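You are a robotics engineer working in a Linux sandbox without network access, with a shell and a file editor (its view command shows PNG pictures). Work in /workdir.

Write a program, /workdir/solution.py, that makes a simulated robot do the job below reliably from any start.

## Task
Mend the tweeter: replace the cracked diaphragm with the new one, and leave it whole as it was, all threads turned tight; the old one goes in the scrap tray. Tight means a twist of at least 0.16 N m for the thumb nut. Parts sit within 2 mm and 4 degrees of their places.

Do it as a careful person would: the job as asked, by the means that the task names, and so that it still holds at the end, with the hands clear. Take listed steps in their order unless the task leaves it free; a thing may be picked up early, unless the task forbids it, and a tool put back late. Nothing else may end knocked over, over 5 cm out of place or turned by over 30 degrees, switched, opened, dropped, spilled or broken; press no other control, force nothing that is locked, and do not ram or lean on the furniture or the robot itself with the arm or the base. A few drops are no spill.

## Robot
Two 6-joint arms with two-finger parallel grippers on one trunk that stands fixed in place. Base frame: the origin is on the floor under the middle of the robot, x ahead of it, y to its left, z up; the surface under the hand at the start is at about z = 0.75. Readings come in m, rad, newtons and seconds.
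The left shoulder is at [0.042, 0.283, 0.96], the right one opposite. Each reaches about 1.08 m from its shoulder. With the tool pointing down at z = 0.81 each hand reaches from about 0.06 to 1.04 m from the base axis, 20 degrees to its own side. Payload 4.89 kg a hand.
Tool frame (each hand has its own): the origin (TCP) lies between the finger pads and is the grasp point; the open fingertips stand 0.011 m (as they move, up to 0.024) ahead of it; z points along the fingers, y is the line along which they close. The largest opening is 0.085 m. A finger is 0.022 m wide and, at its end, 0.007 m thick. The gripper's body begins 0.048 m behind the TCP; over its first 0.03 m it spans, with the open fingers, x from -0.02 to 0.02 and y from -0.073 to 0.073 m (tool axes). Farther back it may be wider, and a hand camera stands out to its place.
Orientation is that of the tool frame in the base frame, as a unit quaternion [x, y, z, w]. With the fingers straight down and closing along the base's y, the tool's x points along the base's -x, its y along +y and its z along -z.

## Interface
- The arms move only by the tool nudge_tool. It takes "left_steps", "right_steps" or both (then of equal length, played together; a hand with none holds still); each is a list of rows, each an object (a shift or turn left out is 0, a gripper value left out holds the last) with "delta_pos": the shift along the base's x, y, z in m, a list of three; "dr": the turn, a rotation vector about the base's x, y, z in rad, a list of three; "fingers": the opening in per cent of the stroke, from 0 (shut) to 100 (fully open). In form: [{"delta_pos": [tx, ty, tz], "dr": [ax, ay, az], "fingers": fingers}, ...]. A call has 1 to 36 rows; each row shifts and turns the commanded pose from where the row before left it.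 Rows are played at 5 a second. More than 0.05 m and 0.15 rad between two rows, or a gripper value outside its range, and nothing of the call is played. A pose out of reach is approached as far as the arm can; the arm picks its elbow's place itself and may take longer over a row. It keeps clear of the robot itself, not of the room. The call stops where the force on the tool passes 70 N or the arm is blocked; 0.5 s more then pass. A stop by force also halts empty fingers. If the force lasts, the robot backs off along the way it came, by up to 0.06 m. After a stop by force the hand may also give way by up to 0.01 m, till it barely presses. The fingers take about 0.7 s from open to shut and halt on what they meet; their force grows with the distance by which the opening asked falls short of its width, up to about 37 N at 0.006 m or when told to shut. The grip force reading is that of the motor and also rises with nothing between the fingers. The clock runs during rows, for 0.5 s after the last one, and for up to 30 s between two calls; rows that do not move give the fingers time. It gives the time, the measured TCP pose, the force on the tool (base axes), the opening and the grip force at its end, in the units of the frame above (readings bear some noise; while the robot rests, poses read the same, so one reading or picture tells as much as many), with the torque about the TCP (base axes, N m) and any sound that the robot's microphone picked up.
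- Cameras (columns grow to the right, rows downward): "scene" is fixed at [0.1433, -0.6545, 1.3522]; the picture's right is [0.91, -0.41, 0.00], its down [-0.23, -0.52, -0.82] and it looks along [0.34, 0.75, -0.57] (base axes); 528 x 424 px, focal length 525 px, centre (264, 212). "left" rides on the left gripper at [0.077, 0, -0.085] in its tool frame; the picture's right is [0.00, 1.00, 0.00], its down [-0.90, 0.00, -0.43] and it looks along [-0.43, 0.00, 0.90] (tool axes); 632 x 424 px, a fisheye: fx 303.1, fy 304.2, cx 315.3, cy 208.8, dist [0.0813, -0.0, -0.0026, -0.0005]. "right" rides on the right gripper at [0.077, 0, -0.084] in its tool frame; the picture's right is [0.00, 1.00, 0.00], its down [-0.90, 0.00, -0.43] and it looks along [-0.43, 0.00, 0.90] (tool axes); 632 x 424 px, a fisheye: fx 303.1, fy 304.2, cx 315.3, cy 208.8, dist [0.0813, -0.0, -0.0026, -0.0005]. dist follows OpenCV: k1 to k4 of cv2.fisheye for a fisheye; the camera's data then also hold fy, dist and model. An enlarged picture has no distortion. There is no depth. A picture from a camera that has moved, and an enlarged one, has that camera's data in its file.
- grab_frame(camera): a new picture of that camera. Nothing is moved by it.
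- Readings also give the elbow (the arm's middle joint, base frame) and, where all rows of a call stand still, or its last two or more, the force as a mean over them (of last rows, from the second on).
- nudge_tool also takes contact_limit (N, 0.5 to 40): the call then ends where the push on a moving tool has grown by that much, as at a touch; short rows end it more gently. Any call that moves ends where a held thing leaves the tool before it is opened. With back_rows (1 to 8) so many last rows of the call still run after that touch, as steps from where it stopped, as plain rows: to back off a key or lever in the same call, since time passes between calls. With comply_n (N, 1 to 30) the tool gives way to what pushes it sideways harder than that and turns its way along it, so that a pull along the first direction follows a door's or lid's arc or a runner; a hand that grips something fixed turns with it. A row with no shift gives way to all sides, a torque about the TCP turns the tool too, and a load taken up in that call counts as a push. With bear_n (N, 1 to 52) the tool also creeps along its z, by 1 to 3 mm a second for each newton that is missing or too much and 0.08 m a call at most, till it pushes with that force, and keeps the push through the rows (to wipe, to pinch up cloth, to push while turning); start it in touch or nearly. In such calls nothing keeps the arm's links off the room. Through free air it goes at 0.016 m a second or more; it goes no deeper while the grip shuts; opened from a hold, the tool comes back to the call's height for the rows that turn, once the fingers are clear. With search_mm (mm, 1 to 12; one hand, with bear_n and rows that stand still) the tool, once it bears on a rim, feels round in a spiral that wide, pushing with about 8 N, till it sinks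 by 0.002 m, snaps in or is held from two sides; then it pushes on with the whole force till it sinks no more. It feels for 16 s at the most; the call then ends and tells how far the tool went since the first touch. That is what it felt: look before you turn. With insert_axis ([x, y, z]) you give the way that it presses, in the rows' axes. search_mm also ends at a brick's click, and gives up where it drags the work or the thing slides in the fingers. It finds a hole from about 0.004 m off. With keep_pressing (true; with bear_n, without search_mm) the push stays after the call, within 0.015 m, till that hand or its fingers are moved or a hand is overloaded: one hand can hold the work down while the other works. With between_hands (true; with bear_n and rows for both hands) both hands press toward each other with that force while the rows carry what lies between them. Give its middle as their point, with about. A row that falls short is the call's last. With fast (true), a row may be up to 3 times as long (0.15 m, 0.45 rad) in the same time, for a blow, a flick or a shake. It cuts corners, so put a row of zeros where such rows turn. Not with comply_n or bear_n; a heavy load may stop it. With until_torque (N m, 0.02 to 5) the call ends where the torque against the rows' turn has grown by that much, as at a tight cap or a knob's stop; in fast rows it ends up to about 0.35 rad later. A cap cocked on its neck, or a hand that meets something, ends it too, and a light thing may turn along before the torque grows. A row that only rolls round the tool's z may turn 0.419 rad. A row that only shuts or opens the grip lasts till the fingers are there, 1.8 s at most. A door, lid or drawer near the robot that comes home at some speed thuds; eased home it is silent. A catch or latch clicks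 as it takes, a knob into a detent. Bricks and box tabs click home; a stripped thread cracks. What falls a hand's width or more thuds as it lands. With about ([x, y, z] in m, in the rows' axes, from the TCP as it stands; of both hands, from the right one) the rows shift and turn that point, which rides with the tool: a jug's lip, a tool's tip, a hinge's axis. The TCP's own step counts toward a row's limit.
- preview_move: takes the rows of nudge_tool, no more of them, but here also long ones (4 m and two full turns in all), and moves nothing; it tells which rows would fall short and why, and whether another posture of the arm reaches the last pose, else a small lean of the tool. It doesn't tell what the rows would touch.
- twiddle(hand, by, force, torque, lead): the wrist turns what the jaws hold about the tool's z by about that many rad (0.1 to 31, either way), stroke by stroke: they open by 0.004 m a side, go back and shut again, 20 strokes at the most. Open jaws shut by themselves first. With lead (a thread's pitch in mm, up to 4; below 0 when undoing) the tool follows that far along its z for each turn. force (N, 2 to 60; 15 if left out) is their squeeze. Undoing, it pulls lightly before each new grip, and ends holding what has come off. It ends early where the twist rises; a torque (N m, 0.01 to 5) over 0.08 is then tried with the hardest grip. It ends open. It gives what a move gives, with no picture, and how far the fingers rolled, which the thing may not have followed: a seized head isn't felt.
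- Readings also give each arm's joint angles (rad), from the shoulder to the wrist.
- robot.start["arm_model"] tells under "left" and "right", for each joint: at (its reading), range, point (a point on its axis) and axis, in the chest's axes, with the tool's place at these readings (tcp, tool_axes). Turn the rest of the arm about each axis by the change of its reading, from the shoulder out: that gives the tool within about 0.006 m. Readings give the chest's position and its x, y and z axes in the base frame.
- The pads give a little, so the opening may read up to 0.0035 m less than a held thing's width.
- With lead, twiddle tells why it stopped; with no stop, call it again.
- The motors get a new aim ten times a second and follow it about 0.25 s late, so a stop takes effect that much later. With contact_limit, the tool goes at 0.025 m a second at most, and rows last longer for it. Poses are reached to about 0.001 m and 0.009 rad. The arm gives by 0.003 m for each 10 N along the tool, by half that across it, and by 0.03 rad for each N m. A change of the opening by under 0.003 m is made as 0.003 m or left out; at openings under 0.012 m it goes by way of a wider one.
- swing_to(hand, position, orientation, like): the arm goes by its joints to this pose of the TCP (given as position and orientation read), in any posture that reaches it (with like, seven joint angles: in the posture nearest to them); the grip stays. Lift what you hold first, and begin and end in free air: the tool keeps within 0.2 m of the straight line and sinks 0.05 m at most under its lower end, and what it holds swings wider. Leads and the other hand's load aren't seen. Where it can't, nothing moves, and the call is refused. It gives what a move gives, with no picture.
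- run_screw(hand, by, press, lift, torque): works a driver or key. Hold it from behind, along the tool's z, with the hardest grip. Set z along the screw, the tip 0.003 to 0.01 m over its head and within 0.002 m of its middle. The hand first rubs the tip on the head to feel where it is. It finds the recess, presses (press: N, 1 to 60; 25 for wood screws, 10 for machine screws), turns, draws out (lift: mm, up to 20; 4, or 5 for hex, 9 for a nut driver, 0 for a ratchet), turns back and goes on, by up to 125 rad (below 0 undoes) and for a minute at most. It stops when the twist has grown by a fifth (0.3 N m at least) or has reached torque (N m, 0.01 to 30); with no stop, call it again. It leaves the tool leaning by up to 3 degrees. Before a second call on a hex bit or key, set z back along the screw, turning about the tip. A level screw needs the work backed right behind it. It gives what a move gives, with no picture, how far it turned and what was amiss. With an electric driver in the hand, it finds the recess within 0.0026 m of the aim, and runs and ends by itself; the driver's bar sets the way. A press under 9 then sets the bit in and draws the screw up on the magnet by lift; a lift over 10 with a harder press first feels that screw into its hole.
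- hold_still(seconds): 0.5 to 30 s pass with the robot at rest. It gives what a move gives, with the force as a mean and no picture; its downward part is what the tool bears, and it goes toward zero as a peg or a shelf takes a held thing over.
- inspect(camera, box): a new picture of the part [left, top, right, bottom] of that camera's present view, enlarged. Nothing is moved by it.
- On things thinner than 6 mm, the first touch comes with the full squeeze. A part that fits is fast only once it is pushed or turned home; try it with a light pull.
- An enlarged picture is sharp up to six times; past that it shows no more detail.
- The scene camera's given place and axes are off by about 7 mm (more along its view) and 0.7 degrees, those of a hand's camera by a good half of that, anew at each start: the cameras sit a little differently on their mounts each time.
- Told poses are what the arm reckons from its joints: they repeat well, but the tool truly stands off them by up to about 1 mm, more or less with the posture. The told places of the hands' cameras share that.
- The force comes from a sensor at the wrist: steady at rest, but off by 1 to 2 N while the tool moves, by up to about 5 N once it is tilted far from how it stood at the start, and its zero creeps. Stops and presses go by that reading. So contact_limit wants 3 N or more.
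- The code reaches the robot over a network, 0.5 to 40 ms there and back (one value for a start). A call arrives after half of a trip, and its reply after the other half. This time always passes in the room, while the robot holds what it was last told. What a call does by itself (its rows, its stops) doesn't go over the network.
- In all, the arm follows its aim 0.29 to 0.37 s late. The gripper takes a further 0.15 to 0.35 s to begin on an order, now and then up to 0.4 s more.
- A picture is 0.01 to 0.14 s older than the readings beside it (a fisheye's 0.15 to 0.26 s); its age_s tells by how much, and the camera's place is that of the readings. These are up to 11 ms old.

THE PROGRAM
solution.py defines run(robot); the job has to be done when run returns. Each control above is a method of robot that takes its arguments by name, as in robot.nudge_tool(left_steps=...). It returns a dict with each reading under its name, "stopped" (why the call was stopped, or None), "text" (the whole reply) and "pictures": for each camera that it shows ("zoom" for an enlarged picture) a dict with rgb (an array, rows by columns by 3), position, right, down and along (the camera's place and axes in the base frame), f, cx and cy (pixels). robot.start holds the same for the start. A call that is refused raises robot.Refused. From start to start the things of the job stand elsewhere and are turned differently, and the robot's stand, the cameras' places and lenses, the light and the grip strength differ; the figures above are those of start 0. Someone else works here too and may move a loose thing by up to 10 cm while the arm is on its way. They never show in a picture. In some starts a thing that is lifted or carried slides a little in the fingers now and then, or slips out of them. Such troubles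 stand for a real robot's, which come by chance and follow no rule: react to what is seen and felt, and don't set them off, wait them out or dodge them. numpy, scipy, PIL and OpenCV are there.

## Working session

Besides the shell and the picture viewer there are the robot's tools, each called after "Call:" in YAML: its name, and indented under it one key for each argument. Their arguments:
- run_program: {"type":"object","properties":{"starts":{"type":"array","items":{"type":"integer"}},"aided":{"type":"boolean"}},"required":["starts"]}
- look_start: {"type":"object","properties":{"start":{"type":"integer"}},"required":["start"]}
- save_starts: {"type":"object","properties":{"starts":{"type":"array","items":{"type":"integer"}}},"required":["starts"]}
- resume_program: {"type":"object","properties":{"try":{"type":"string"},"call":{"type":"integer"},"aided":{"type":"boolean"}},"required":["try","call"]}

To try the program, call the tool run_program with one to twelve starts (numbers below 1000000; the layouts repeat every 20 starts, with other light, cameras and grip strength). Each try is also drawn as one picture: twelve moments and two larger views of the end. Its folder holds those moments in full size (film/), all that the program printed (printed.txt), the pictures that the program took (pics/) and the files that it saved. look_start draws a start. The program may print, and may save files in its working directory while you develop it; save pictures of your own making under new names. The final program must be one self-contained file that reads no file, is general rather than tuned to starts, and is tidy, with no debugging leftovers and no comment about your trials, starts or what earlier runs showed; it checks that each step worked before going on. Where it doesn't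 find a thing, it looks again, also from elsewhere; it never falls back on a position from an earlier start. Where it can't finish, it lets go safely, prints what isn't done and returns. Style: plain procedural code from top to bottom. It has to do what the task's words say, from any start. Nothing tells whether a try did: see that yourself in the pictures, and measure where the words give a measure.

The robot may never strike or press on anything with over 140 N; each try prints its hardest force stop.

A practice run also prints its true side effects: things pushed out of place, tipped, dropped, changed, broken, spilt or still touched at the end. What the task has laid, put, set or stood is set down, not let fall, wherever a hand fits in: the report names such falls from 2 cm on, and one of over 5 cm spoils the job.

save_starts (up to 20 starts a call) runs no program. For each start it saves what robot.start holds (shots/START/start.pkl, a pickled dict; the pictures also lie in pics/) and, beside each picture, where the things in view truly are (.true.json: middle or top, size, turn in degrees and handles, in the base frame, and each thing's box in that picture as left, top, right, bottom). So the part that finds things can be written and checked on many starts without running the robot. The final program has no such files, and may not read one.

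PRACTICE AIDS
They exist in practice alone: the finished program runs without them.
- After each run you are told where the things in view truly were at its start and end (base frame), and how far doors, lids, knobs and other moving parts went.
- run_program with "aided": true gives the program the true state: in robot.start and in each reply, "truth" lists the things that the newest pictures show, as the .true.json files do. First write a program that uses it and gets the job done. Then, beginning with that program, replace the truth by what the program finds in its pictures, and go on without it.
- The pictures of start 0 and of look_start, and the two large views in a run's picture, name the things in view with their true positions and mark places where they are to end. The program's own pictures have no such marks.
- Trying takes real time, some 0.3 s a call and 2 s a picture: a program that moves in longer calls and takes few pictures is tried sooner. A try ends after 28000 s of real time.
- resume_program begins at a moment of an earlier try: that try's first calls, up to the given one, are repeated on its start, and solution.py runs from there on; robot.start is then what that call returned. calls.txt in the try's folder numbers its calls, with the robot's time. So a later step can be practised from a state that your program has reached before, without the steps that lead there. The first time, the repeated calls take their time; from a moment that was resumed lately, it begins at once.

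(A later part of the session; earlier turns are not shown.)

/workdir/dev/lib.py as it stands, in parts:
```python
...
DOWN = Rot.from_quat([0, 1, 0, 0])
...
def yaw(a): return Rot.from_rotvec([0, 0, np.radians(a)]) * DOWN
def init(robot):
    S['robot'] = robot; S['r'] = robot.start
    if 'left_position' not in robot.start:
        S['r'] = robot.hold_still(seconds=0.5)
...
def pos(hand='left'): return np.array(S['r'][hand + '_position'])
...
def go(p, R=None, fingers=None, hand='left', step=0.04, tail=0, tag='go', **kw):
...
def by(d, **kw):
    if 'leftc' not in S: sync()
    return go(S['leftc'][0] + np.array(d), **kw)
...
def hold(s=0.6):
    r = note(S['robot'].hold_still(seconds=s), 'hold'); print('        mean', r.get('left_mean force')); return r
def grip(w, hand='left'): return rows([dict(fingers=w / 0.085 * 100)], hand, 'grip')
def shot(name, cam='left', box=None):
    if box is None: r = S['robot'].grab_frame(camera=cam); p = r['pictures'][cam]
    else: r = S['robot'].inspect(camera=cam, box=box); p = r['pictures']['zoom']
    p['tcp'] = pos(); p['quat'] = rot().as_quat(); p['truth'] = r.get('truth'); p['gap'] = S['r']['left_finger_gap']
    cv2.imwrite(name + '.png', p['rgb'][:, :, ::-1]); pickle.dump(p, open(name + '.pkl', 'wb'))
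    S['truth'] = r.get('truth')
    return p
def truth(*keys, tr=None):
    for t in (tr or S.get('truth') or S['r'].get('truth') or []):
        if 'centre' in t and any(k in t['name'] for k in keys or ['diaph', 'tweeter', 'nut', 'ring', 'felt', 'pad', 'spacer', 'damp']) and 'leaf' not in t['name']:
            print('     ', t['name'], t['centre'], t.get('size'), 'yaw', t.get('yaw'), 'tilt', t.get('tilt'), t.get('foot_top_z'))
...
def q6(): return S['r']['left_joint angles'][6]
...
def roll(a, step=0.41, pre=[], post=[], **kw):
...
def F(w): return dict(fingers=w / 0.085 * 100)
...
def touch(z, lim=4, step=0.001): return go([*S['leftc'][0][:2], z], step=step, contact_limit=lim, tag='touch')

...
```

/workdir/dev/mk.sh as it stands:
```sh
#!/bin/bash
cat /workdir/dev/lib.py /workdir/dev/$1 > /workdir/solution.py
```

```bash
cd /workdir/runs/010_start5; ls . film pics | head -60; sed -n '284,292p' calls.txt; cat ../009_start5/printed.txt | tail -8 | cut -c1-400
```

```text
.:
a.pkl
a.png
calls.txt
film
film.png
n0.pkl
n0.png
n1.pkl
n1.png
n2.pkl
n2.png
n3.pkl
n3.png
n4.pkl
n4.png
n5.pkl
n5.png
pics
printed.txt
solution.py
z.pkl
z.png

film:
00_309s.png
01_325s.png
02_343s.png
03_362s.png
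04_381s.png
05_402s.png
06_448s.png
07_472s.png
08_501s.png
09_531s.png
10_559s.png
11_568s.png

pics:
333_zoom.json
333_zoom.png
335_zoom.json
335_zoom.png
340_zoom.json
340_zoom.png
344_zoom.json
344_zoom.png
347_zoom.json
347_zoom.png
350_zoom.json
350_zoom.png
353_zoom.json
353_zoom.png
400_zoom.json
400_zoom.png
284 470.4 s nudge_tool
285 472.4 s nudge_tool
286 473.1 s nudge_tool
287 473.9 s nudge_tool
288 475.6 s nudge_tool
289 478.2 s nudge_tool
290 478.2 s inspect
291 482.4 s nudge_tool
292 482.4 s inspect
   PROBE nut [ 0.    -0.002] xy [-0.1 -1.7] z 0.8839 [-0.5, -0.8, 0.3]
go         t=472.4 p=[0.3735 0.1604 0.8869] rv=[ 0.   -0.11  0.11] F=[-0.5, -0.9, -1.2] T=[0.13, -0.05, 0.0] gap=0.022 g=35.9 stop=None 
go         t=473.2 p=[0.3732 0.1623 0.8866] rv=[ 0.   -0.11  0.11] F=[-0.3, -0.3, -1.2] T=[0.06, -0.03, 0.0] gap=0.022 g=36.1 stop=None 
touch      t=476.0 p=[0.373 0.163 0.878] rv=[0.23 0.   0.11] F=[-2.4, 1.7, -0.8] T=[0.17, -0.07, -0.04] gap=0.022 g=35.6 stop=stopped in row 12 (left hand): the force on the tool changed by as much as was asked; the commanded pose now l []
   PROBE nut [0. 0.] xy [-0.5  1. ] z 0.878 [-2.4, 1.7, -0.8]
      thumb nut [0.391, 0.23, 0.77] [0.023, 0.023, 0.021] yaw -111.0 tilt 0 [0.76, 0.781]
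      thumb nut [0.373, 0.162, 0.871] [0.023, 0.023, 0.021] yaw -123.0 tilt 0 [0.86, 0.881]
      thumb nut [0.331, 0.23, 0.77] [0.023, 0.023, 0.021] yaw -105.0 tilt 0 [0.76, 0.781]
```

View /workdir/runs/010_start5/film.png

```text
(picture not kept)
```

```bash
cd /workdir/dev; cat > e8.py <<'E'
def run(robot):
    init(robot)
    B = [215, 170, 415, 370]
    def Z(dz): return [dict(delta_pos=[0, 0, dz])]
    nuts = sorted([t['centre'] for t in robot.start['truth'] if t['name'] == 'thumb nut'])
    C = np.mean(nuts, 0)[:2]
    go([0.40, -0.40, 1.12], DOWN, hand='right')
    go([*pos()[:2], 1.10], DOWN)
    go([0.38, 0.13, 1.10], DOWN); shot('wide')
    for k, (dx, dy, z, a) in enumerate([(0, 0, 0.96, 0), (-0.02, 0, 0.90, 0), (0, 0, 0.91, 90), (0, 0, 0.91, -90), (-0.03, 0.04, 0.91, 0)]):
        go([C[0] + dx, C[1] + dy, z], yaw(a), tail=1)
        shot(f'cal{k}', box=[165, 70, 465, 370])
    p = C + 0.037 * np.array([-0.5, 0.866])
    go([*p, 0.92], DOWN, fingers=0.034)
    go([*p, 0.871], DOWN)
    roll(-2.85 - q6())
    for k in range(7):
        roll(5.7, pre=[F(0.019)])
        if k < 6: roll(-5.7, pre=[F(0.032)], post=Z(0.0009))
    by([0, 0, 0.012], step=0.002, contact_limit=6)
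    hold()
    touch(0.87, 4)
    truth('nut', 'magnet'); shot('a', box=B); truth('nut', 'magnet')
    roll(-5.7, pre=Z(-0.001), until_torque=0.1)
    shot('b', box=B); truth('nut', 'magnet')
    by([0, 0, 0.003], step=0.001, contact_limit=5); hold(); by([0, 0, -0.001])
    for k in range(5):
        roll(2.85 - q6(), pre=[F(0.032)])
        roll(-5.7, pre=[F(0.019)] + Z(-0.0009), until_torque=0.1)
        shot(f'n{k}', box=B); truth('nut', 'magnet')
    roll(2.85 - q6(), pre=[F(0.032)])
    grip(0.0); hold()
    for k in range(40):
        r = roll(-0.14)
        if abs(r['left_wrist_torque'][2]) > 0.3: break
    hold(); shot('z', box=B); truth('nut', 'magnet', 'cover')
    grip(0.032); hold()
E
./mk.sh e8.py
```

```text
(no output)
```

Call:
run_program:
  starts: [5,3,10]
  aided: true

```text
start 5: the program ran to its end; ended at 170 s after 90 calls; force stops 0; side effects: none; picture: runs/011_start5/film.png
truly, at the start (base frame, m): new diaphragm middle [0.437, 0.002, 0.768], turned -90.0 degrees; tweeter cover middle [0.392, 0.13, 0.822], turned -90.0 degrees; thumb nut middle [0.429, 0.13, 0.846], turned -90.0 degrees; thumb nut middle [0.374, 0.162, 0.846], turned -90.0 degrees; thumb nut middle [0.374, 0.098, 0.846], turned -90.0 degrees; scrap tray top [0.377, -0.115, 0.764], turned -90.0 degrees; heavy stapler lever middle [0.837, 0.335, 0.954], turned to -0.0 degrees (shut 0.0, open 32.0); paper roll middle [0.575, 0.305, 0.778], turned 180.0 degrees; tweeter leaflet middle [0.596, 0.043, 0.881], turned -90.0 degrees; staple strip middle [0.58, 0.39, 0.755], turned -90.0 degrees; pencil middle [0.64, 0.475, 0.753], turned -90.0 degrees; adding machine total key middle [0.729, -0.129, 0.781], slid to -0.0 (shut 0.0, open 0.003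); hole punch lever middle [0.879, 0.114, 0.929], turned to -0.0 degrees (shut 0.0, open 34.0); adding machine zero key middle [0.729, -0.101, 0.781], slid to -0.0 (shut 0.0, open 0.003); pencil middle [0.64, 0.499, 0.753], turned -90.0 degrees; scrap tray middle [0.377, -0.115, 0.772], turned -90.0 degrees
truly, at the end (base frame, m): new diaphragm middle [0.437, 0.002, 0.768], turned -90.0 degrees; tweeter cover middle [0.392, 0.13, 0.822], turned -90.0 degrees; thumb nut middle [0.429, 0.13, 0.846], turned -90.0 degrees; thumb nut middle [0.373, 0.162, 0.846], turned -20.0 degrees; thumb nut middle [0.373, 0.098, 0.846], turned -90.0 degrees; scrap tray top [0.377, -0.115, 0.764], turned -90.0 degrees; tweeter magnet middle [0.392, 0.13, 0.804], turned -90.0 degrees; repair work board middle [0.392, 0.13, 0.758], turned -90.0 degrees; tweeter leaflet middle [0.596, 0.043, 0.881], turned -90.0 degrees; paper roll middle [0.575, 0.305, 0.778], turned 180.0 degrees; scrap tray middle [0.377, -0.115, 0.772], turned -90.0 degrees; staple strip middle [0.58, 0.39, 0.755], turned -90.0 degrees; pencil middle [0.64, 0.475, 0.753], turned -90.0 degrees; letter middle [0.618, -0.35, 0.752], turned -178.0 degrees; letter middle [0.618, -0.35, 0.751], turned 180.0 degrees; pencil middle [0.64, 0.499, 0.753], turned -90.0 degrees
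truly, parts that move: heavy stapler lever turns from 0 (shut) to 32 (open) degrees: -0 at the start, -0 to -0 on the way, -0 at the end; adding machine total key slides from 0 (shut) to 3 (open) mm: -0 at the start, -0 to -0 on the way, -0 at the end; hole punch lever turns from 0 (shut) to 34 (open) degrees: -0 at the start, -0 to -0 on the way, -0 at the end; adding machine zero key slides from 0 (shut) to 3 (open) mm: -0 at the start, -0 to -0 on the way, -0 at the end; heavy stapler staple magazine slides from 0 (shut) to 85 (open) mm: 0 at the start, 0 to 0 on the way, 0 at the end; adding machine one key slides from 0 (shut) to 3 (open) mm: -0 at the start, -0 to -0 on the way, -0 at the end

roll       t=156.7 p=[0.374  0.1623 0.8706] rv=[ 0.23  0.11 -8.95] F=[-0.6, -1.2, -0.6] T=[0.18, -0.08, 0.01] gap=0.0212 g=37.6 stop=None 
roll       t=157.5 p=[0.374  0.1623 0.8706] rv=[  0.23   0.12 -17.14] F=[-0.5, -0.8, 0.0] T=[0.12, -0.05, 0.02] gap=0.0212 g=37.4 stop=None 
roll       t=158.2 p=[0.374  0.1622 0.8706] rv=[  0.23   0.   -24.96] F=[-0.1, -0.7, 0.2] T=[0.12, 0.0, 0.0] gap=0.0212 g=37.7 stop=None 
roll       t=159.0 p=[0.3739 0.1622 0.8706] rv=[  0.23   0.   -32.99] F=[-0.1, -0.3, -0.5] T=[0.07, -0.01, -0.01] gap=0.0212 g=37.7 stop=None 
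roll       t=159.8 p=[0.3739 0.1622 0.8706] rv=[  0.23   0.   -41.33] F=[-0.3, -0.9, -0.4] T=[0.16, -0.03, 0.02] gap=0.0212 g=38.1 stop=None 
roll       t=161.4 p=[0.3739 0.1622 0.8705] rv=[  0.24   0.   -49.18] F=[-0.1, -0.9, 0.2] T=[0.12, -0.02, -0.01] gap=0.0212 g=37.8 stop=None 
roll       t=162.2 p=[0.3739 0.1622 0.8705] rv=[  0.24   0.   -57.13] F=[0.1, -1.1, -3.7] T=[0.11, -0.02, 0.03] gap=0.0212 g=38.1 stop=None 
roll       t=163.0 p=[0.3739 0.1622 0.8705] rv=[  0.12   0.   -64.84] F=[-0.5, -0.5, -3.3] T=[0.02, -0.07, 0.06] gap=0.0212 g=38.0 stop=None 
roll       t=163.8 p=[0.3739 0.1622 0.8705] rv=[  0.12   0.   -72.91] F=[-0.8, -0.9, -4.1] T=[0.07, -0.16, 0.12] gap=0.0212 g=37.9 stop=None 
roll       t=164.5 p=[0.3739 0.1623 0.8705] rv=[  0.12   0.   -80.59] F=[-0.5, -0.6, -3.7] T=[0.08, 0.03, 0.21] gap=0.0212 g=37.7 stop=None 
roll       t=165.3 p=[0.3739 0.1624 0.8706] rv=[  0.13   0.13 -88.54] F=[-0.3, -0.8, -3.2] T=[0.09, 0.0, 0.34] gap=0.0212 g=37.7 stop=None 
hold       t=166.4 p=[0.3739 0.1624 0.8706] rv=[  0.13   0.13 -88.79] F=[-0.7, -0.2, -2.8] T=[0.01, -0.02, 0.23] gap=0.0212 g=37.7 stop=None 
        mean [-0.06, -0.61, -3.54]
      tweeter cover [0.392, 0.13, 0.822] [0.1, 0.1, 0.049] yaw -90.0 tilt 0 [0.798, 0.847]
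      thumb nut [0.429, 0.13, 0.846] [0.023, 0.023, 0.021] yaw -90.0 tilt 0 [0.836, 0.857]
      thumb nut [0.373, 0.162, 0.846] [0.023, 0.023, 0.021] yaw -20.0 tilt 0 [0.836, 0.857]
      thumb nut [0.373, 0.098, 0.846] [0.023, 0.023, 0.021] yaw -90.0 tilt 0 [0.836, 0.857]
      tweeter magnet [0.392, 0.13, 0.804] [0.104, 0.104, 0.088] yaw -90.0 tilt 0 [0.76, 0.848]
grip       t=168.5 p=[0.3737 0.1622 0.8717] rv=[  0.13   0.13 -89.35] F=[0.0, -0.7, -0.8] T=[0.09, 0.0, 0.0] gap=0.0324 g=0.0 stop=None 
hold       t=169.6 p=[0.3737 0.1622 0.8718] rv=[  0.13   0.   -89.35] F=[0.0, -0.5, -0.6] T=[0.09, 0.0, 0.01] gap=0.0324 g=0.1 stop=None 
        mean [-0.12, -0.58, -0.47]

start 3: the program ran to its end; ended at 182 s after 93 calls; force stops 0; side effects: none; picture: runs/011_start3/film.png
truly, at the start (base frame, m): new diaphragm middle [0.487, 0.052, 0.768], turned -90.0 degrees; tweeter cover middle [0.442, 0.18, 0.822], turned -90.0 degrees; thumb nut middle [0.479, 0.18, 0.846], turned -90.0 degrees; thumb nut middle [0.424, 0.212, 0.846], turned -90.0 degrees; thumb nut middle [0.424, 0.148, 0.846], turned -90.0 degrees; scrap tray top [0.427, -0.065, 0.764], turned -90.0 degrees; tweeter leaflet middle [0.66, 0.097, 0.881], turned -88.0 degrees; scrap tray middle [0.427, -0.065, 0.772], turned -90.0 degrees; paper roll middle [0.625, 0.355, 0.778], turned 180.0 degrees; staple strip middle [0.63, 0.44, 0.755], turned -90.0 degrees; adding machine zero key middle [0.779, -0.051, 0.781], slid to -0.0 (shut 0.0, open 0.003); adding machine total key middle [0.779, -0.079, 0.781], slid to -0.0 (shut 0.0, open 0.003); pencil middle [0.69, 0.525, 0.753], turned -90.0 degrees; tweeter magnet middle [0.442, 0.18, 0.804], turned -90.0 degrees; pencil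 middle [0.69, 0.549, 0.753], turned -90.0 degrees; pencil middle [0.69, 0.573, 0.753], turned -90.0 degrees
truly, at the end (base frame, m): new diaphragm middle [0.487, 0.052, 0.768], turned -90.0 degrees; tweeter cover middle [0.442, 0.18, 0.822], turned -90.0 degrees; thumb nut middle [0.479, 0.18, 0.846], turned -90.0 degrees; thumb nut middle [0.424, 0.212, 0.846], turned 10.0 degrees; thumb nut middle [0.424, 0.148, 0.846], turned -90.0 degrees; scrap tray top [0.427, -0.065, 0.764], turned -90.0 degrees; tweeter magnet middle [0.442, 0.18, 0.804], turned -90.0 degrees; repair work board middle [0.442, 0.18, 0.758], turned -90.0 degrees; tweeter leaflet middle [0.66, 0.097, 0.881], turned -88.0 degrees; paper roll middle [0.625, 0.355, 0.778], turned 180.0 degrees; scrap tray middle [0.427, -0.065, 0.772], turned -90.0 degrees; staple strip middle [0.63, 0.44, 0.755], turned -90.0 degrees; pencil middle [0.69, 0.525, 0.753], turned -90.0 degrees; wad of receipts middle [0.48, -0.62, 0.754], turned -76.0 degrees; pencil middle [0.69, 0.549, 0.753], turned -90.0 degrees
truly, parts that move: adding machine zero key slides from 0 (shut) to 3 (open) mm: -0 at the start, -0 to -0 on the way, -0 at the end; adding machine total key slides from 0 (shut) to 3 (open) mm: -0 at the start, -0 to -0 on the way, -0 at the end; heavy stapler lever turns from 0 (shut) to 32 (open) degrees: -0 at the start, -0 to -0 on the way, -0 at the end
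=None 
roll       t=167.1 p=[0.4233 0.2121 0.8708] rv=[  0.    -0.23 -24.13] F=[0.1, 0.6, 0.3] T=[-0.04, 0.03, 0.02] gap=0.0212 g=32.1 stop=None 
roll       t=168.0 p=[0.4233 0.2121 0.8707] rv=[  0.    -0.23 -32.3 ] F=[0.1, 0.6, -0.4] T=[-0.06, 0.03, 0.03] gap=0.0212 g=31.9 stop=None 
roll       t=168.9 p=[0.4233 0.2121 0.8707] rv=[  0.    -0.23 -40.24] F=[1.2, 0.3, 0.2] T=[-0.02, 0.2, 0.02] gap=0.0212 g=32.4 stop=None 
roll       t=169.8 p=[0.4233 0.2122 0.8707] rv=[  0.    -0.24 -48.31] F=[1.0, 0.4, -0.4] T=[-0.03, 0.17, 0.03] gap=0.0212 g=31.5 stop=None 
roll       t=171.6 p=[0.4233 0.2122 0.8707] rv=[  0.    -0.24 -56.31] F=[0.5, 0.2, 0.6] T=[-0.03, 0.08, 0.02] gap=0.0212 g=32.1 stop=None 
roll       t=172.5 p=[0.4233 0.2122 0.8707] rv=[ -0.12  -0.12 -64.11] F=[1.1, 0.0, -2.5] T=[-0.03, 0.12, 0.03] gap=0.0212 g=31.1 stop=None 
roll       t=173.4 p=[0.4234 0.2122 0.8706] rv=[ -0.12  -0.12 -72.5 ] F=[-0.1, 0.0, -3.7] T=[-0.01, -0.01, 0.07] gap=0.0212 g=31.6 stop=None 
roll       t=174.3 p=[0.4234 0.2122 0.8706] rv=[ -0.12  -0.12 -80.34] F=[0.7, -0.3, -3.1] T=[-0.01, 0.13, 0.11] gap=0.0212 g=31.6 stop=None 
roll       t=175.2 p=[0.4234 0.2122 0.8706] rv=[ -0.13  -0.13 -88.06] F=[0.3, -0.6, -3.7] T=[0.06, 0.04, 0.17] gap=0.0212 g=31.6 stop=None 
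roll       t=176.2 p=[0.4235 0.2123 0.8706] rv=[ -0.13  -0.13 -95.91] F=[0.4, 0.3, -4.4] T=[-0.1, 0.09, 0.29] gap=0.0212 g=31.6 stop=None 
roll       t=177.1 p=[0.4235 0.2123 0.8707] rv=[  -0.26    0.   -103.81] F=[0.7, -0.3, -3.0] T=[-0.02, 0.13, 0.4] gap=0.0216 g=31.9 stop=None 
hold       t=178.2 p=[0.4236 0.2124 0.8707] rv=[  -0.13    0.   -104.22] F=[1.3, 0.1, -3.7] T=[-0.11, 0.2, 0.18] gap=0.0216 g=31.9 stop=None 
        mean [1.03, -0.1, -3.28]
      tweeter cover [0.442, 0.18, 0.822] [0.1, 0.1, 0.049] yaw -90.0 tilt 0 [0.798, 0.847]
      thumb nut [0.479, 0.18, 0.846] [0.023, 0.023, 0.021] yaw -90.0 tilt 0 [0.836, 0.857]
      thumb nut [0.424, 0.212, 0.846] [0.023, 0.023, 0.021] yaw 10.0 tilt 0 [0.836, 0.857]
      thumb nut [0.424, 0.148, 0.846] [0.023, 0.023, 0.021] yaw -90.0 tilt 0 [0.836, 0.857]
      tweeter magnet [0.442, 0.18, 0.804] [0.104, 0.104, 0.088] yaw -90.0 tilt 0 [0.76, 0.848]
grip       t=180.4 p=[0.4238 0.2122 0.8713] rv=[  -0.26    0.   -104.7 ] F=[0.6, 0.2, -0.4] T=[-0.03, 0.09, 0.02] gap=0.0324 g=0.1 stop=None 
hold       t=181.5 p=[0.4237 0.2122 0.8713] rv=[  -0.26    0.   -104.7 ] F=[0.6, 0.3, -0.3] T=[-0.04, 0.09, 0.02] gap=0.0324 g=0.1 stop=None 
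        mean [0.56, 0.17, -0.38]

start 10: the program ran to its end; ended at 183 s after 98 calls; force stops 0; side effects: none; picture: runs/011_start10/film.png
truly, at the start (base frame, m): new diaphragm middle [0.387, 0.002, 0.768], turned -90.0 degrees; tweeter cover middle [0.342, 0.13, 0.822], turned -90.0 degrees; thumb nut middle [0.379, 0.13, 0.846], turned -90.0 degrees; thumb nut middle [0.324, 0.162, 0.846], turned -90.0 degrees; thumb nut middle [0.324, 0.098, 0.846], turned -90.0 degrees; scrap tray top [0.327, -0.115, 0.764], turned -90.0 degrees; heavy stapler lever middle [0.787, 0.335, 0.954], turned to -0.0 degrees (shut 0.0, open 32.0); adding machine plus key middle [0.706, -0.157, 0.787], slid to -0.0 (shut 0.0, open 0.003); adding machine minus key middle [0.733, -0.157, 0.793], slid to -0.0 (shut 0.0, open 0.003); adding machine three key middle [0.706, -0.129, 0.787], slid to -0.0 (shut 0.0, open 0.003); adding machine total key middle [0.679, -0.129, 0.781], slid to -0.0 (shut 0.0, open 0.003); adding machine six key middle [0.733, -0.129, 0.793], slid to -0.0 (shut 0.0, open 0.003); adding machine clear key middle [0.761, -0.157, 0.799], slid to -0.0 (shut 0.0, open 0.003); adding machine two key middle [0.706, -0.101, 0.787], slid to -0.0 (shut 0.0, open 0.003); adding machine zero key middle [0.679, -0.101, 0.781], slid to -0.0 (shut 0.0, open 0.003); adding machine nine key middle [0.761, -0.129, 0.799], slid to -0.0 (shut 0.0, open 0.003)
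truly, at the end (base frame, m): new diaphragm middle [0.387, 0.002, 0.768], turned -90.0 degrees; tweeter cover middle [0.342, 0.13, 0.822], turned -90.0 degrees; thumb nut middle [0.379, 0.13, 0.846], turned -90.0 degrees; thumb nut middle [0.324, 0.162, 0.846], turned -43.0 degrees; thumb nut middle [0.324, 0.098, 0.846], turned -90.0 degrees; scrap tray top [0.327, -0.115, 0.764], turned -90.0 degrees; tweeter magnet middle [0.342, 0.13, 0.804], turned -90.0 degrees; repair work board middle [0.342, 0.13, 0.758], turned -90.0 degrees; tweeter leaflet middle [0.56, 0.037, 0.881], turned -90.0 degrees; paper roll middle [0.525, 0.305, 0.778], turned 180.0 degrees; scrap tray middle [0.327, -0.115, 0.772], turned -90.0 degrees; staple strip middle [0.53, 0.39, 0.755], turned -90.0 degrees; letter middle [0.568, -0.35, 0.752], turned -178.0 degrees; letter middle [0.568, -0.35, 0.751], turned 180.0 degrees; pencil middle [0.59, 0.475, 0.753], turned -90.0 degrees; pencil middle [0.59, 0.499, 0.753], turned -90.0 degrees
truly, parts that move: heavy stapler lever turns from 0 (shut) to 32 (open) degrees: -0 at the start, -0 to -0 on the way, -0 at the end; adding machine plus key slides from 0 (shut) to 3 (open) mm: -0 at the start, -0 to -0 on the way, -0 at the end; adding machine minus key slides from 0 (shut) to 3 (open) mm: -0 at the start, -0 to -0 on the way, -0 at the end; adding machine three key slides from 0 (shut) to 3 (open) mm: -0 at the start, -0 to -0 on the way, -0 at the end; adding machine total key slides from 0 (shut) to 3 (open) mm: -0 at the start, -0 to -0 on the way, -0 at the end; adding machine six key slides from 0 (shut) to 3 (open) mm: -0 at the start, -0 to -0 on the way, -0 at the end; adding machine clear key slides from 0 (shut) to 3 (open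) mm: -0 at the start, -0 to -0 on the way, -0 at the end; adding machine two key slides from 0 (shut) to 3 (open) mm: -0 at the start, -0 to -0 on the way, -0 at the end
70.5 p=[0.3233 0.1622 0.8706] rv=[ -0.25   0.   -76.19] F=[0.7, 0.2, -3.5] T=[-0.07, 0.12, 0.05] gap=0.0211 g=44.6 stop=None 
roll       t=171.3 p=[0.3233 0.1622 0.8706] rv=[ -0.25   0.   -83.84] F=[0.9, -0.4, -3.3] T=[0.01, 0.13, 0.04] gap=0.0211 g=44.8 stop=None 
roll       t=172.2 p=[0.3234 0.1622 0.8706] rv=[ -0.26   0.   -91.94] F=[0.6, 0.1, -4.0] T=[-0.06, 0.07, 0.03] gap=0.0211 g=44.9 stop=None 
roll       t=173.0 p=[0.3234 0.1622 0.8706] rv=[ -0.39   0.   -99.98] F=[-0.3, 0.0, -3.8] T=[-0.06, -0.03, 0.04] gap=0.0211 g=44.6 stop=None 
roll       t=173.8 p=[0.3234 0.1622 0.8706] rv=[  -0.4     0.13 -107.98] F=[0.3, -0.1, -3.2] T=[-0.02, 0.02, 0.03] gap=0.0211 g=44.5 stop=None 
roll       t=174.6 p=[0.3234 0.1622 0.8705] rv=[  -0.27    0.14 -115.99] F=[-0.4, -0.4, -3.3] T=[0.0, -0.06, 0.04] gap=0.0211 g=44.9 stop=None 
roll       t=175.4 p=[0.3234 0.1622 0.8705] rv=[  -0.42    0.   -124.21] F=[0.7, -0.3, -3.5] T=[0.0, 0.09, 0.03] gap=0.0211 g=45.0 stop=None 
roll       t=176.2 p=[0.3234 0.1622 0.8705] rv=[  -0.43    0.14 -131.84] F=[1.0, 0.2, -3.4] T=[-0.08, 0.12, 0.11] gap=0.0211 g=45.0 stop=None 
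roll       t=177.0 p=[0.3234 0.1622 0.8705] rv=[  -0.3    -0.15 -140.23] F=[1.0, 0.0, -3.8] T=[-0.04, 0.17, 0.12] gap=0.0211 g=45.2 stop=None 
roll       t=177.8 p=[0.3234 0.1622 0.8705] rv=[  -0.46   -0.15 -147.84] F=[0.3, -0.5, -2.9] T=[-0.01, 0.03, 0.14] gap=0.0211 g=44.4 stop=None 
roll       t=178.7 p=[0.3235 0.1622 0.8706] rv=[  -0.32   -0.16 -155.76] F=[1.2, -1.0, -3.2] T=[0.03, 0.17, 0.32] gap=0.0211 g=44.9 stop=None 
hold       t=179.8 p=[0.3235 0.1623 0.8706] rv=[  -0.48   -0.16 -156.1 ] F=[1.1, -1.0, -3.5] T=[0.11, 0.09, 0.12] gap=0.0211 g=45.1 stop=None 
        mean [1.1, -0.71, -3.15]
      tweeter cover [0.342, 0.13, 0.822] [0.1, 0.1, 0.049] yaw -90.0 tilt 0 [0.798, 0.847]
      thumb nut [0.379, 0.13, 0.846] [0.023, 0.023, 0.021] yaw -90.0 tilt 0 [0.836, 0.857]
      thumb nut [0.324, 0.162, 0.846] [0.023, 0.023, 0.021] yaw -43.0 tilt 0 [0.836, 0.857]
      thumb nut [0.324, 0.098, 0.846] [0.023, 0.023, 0.021] yaw -90.0 tilt 0 [0.836, 0.857]
      tweeter magnet [0.342, 0.13, 0.804] [0.104, 0.104, 0.088] yaw -90.0 tilt 0 [0.76, 0.848]
grip       t=181.9 p=[0.3233 0.1624 0.8715] rv=[  -0.48   -0.16 -156.1 ] F=[0.7, 0.2, 0.2] T=[-0.02, 0.11, 0.0] gap=0.0324 g=0.0 stop=None 
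hold       t=183.1 p=[0.3233 0.1624 0.8716] rv=[  -0.48   -0.16 -156.1 ] F=[0.7, 0.3, 0.1] T=[-0.04, 0.13, 0.0] gap=0.0324 g=0.1 stop=None 
        mean [0.77, 0.32, 0.05]
```

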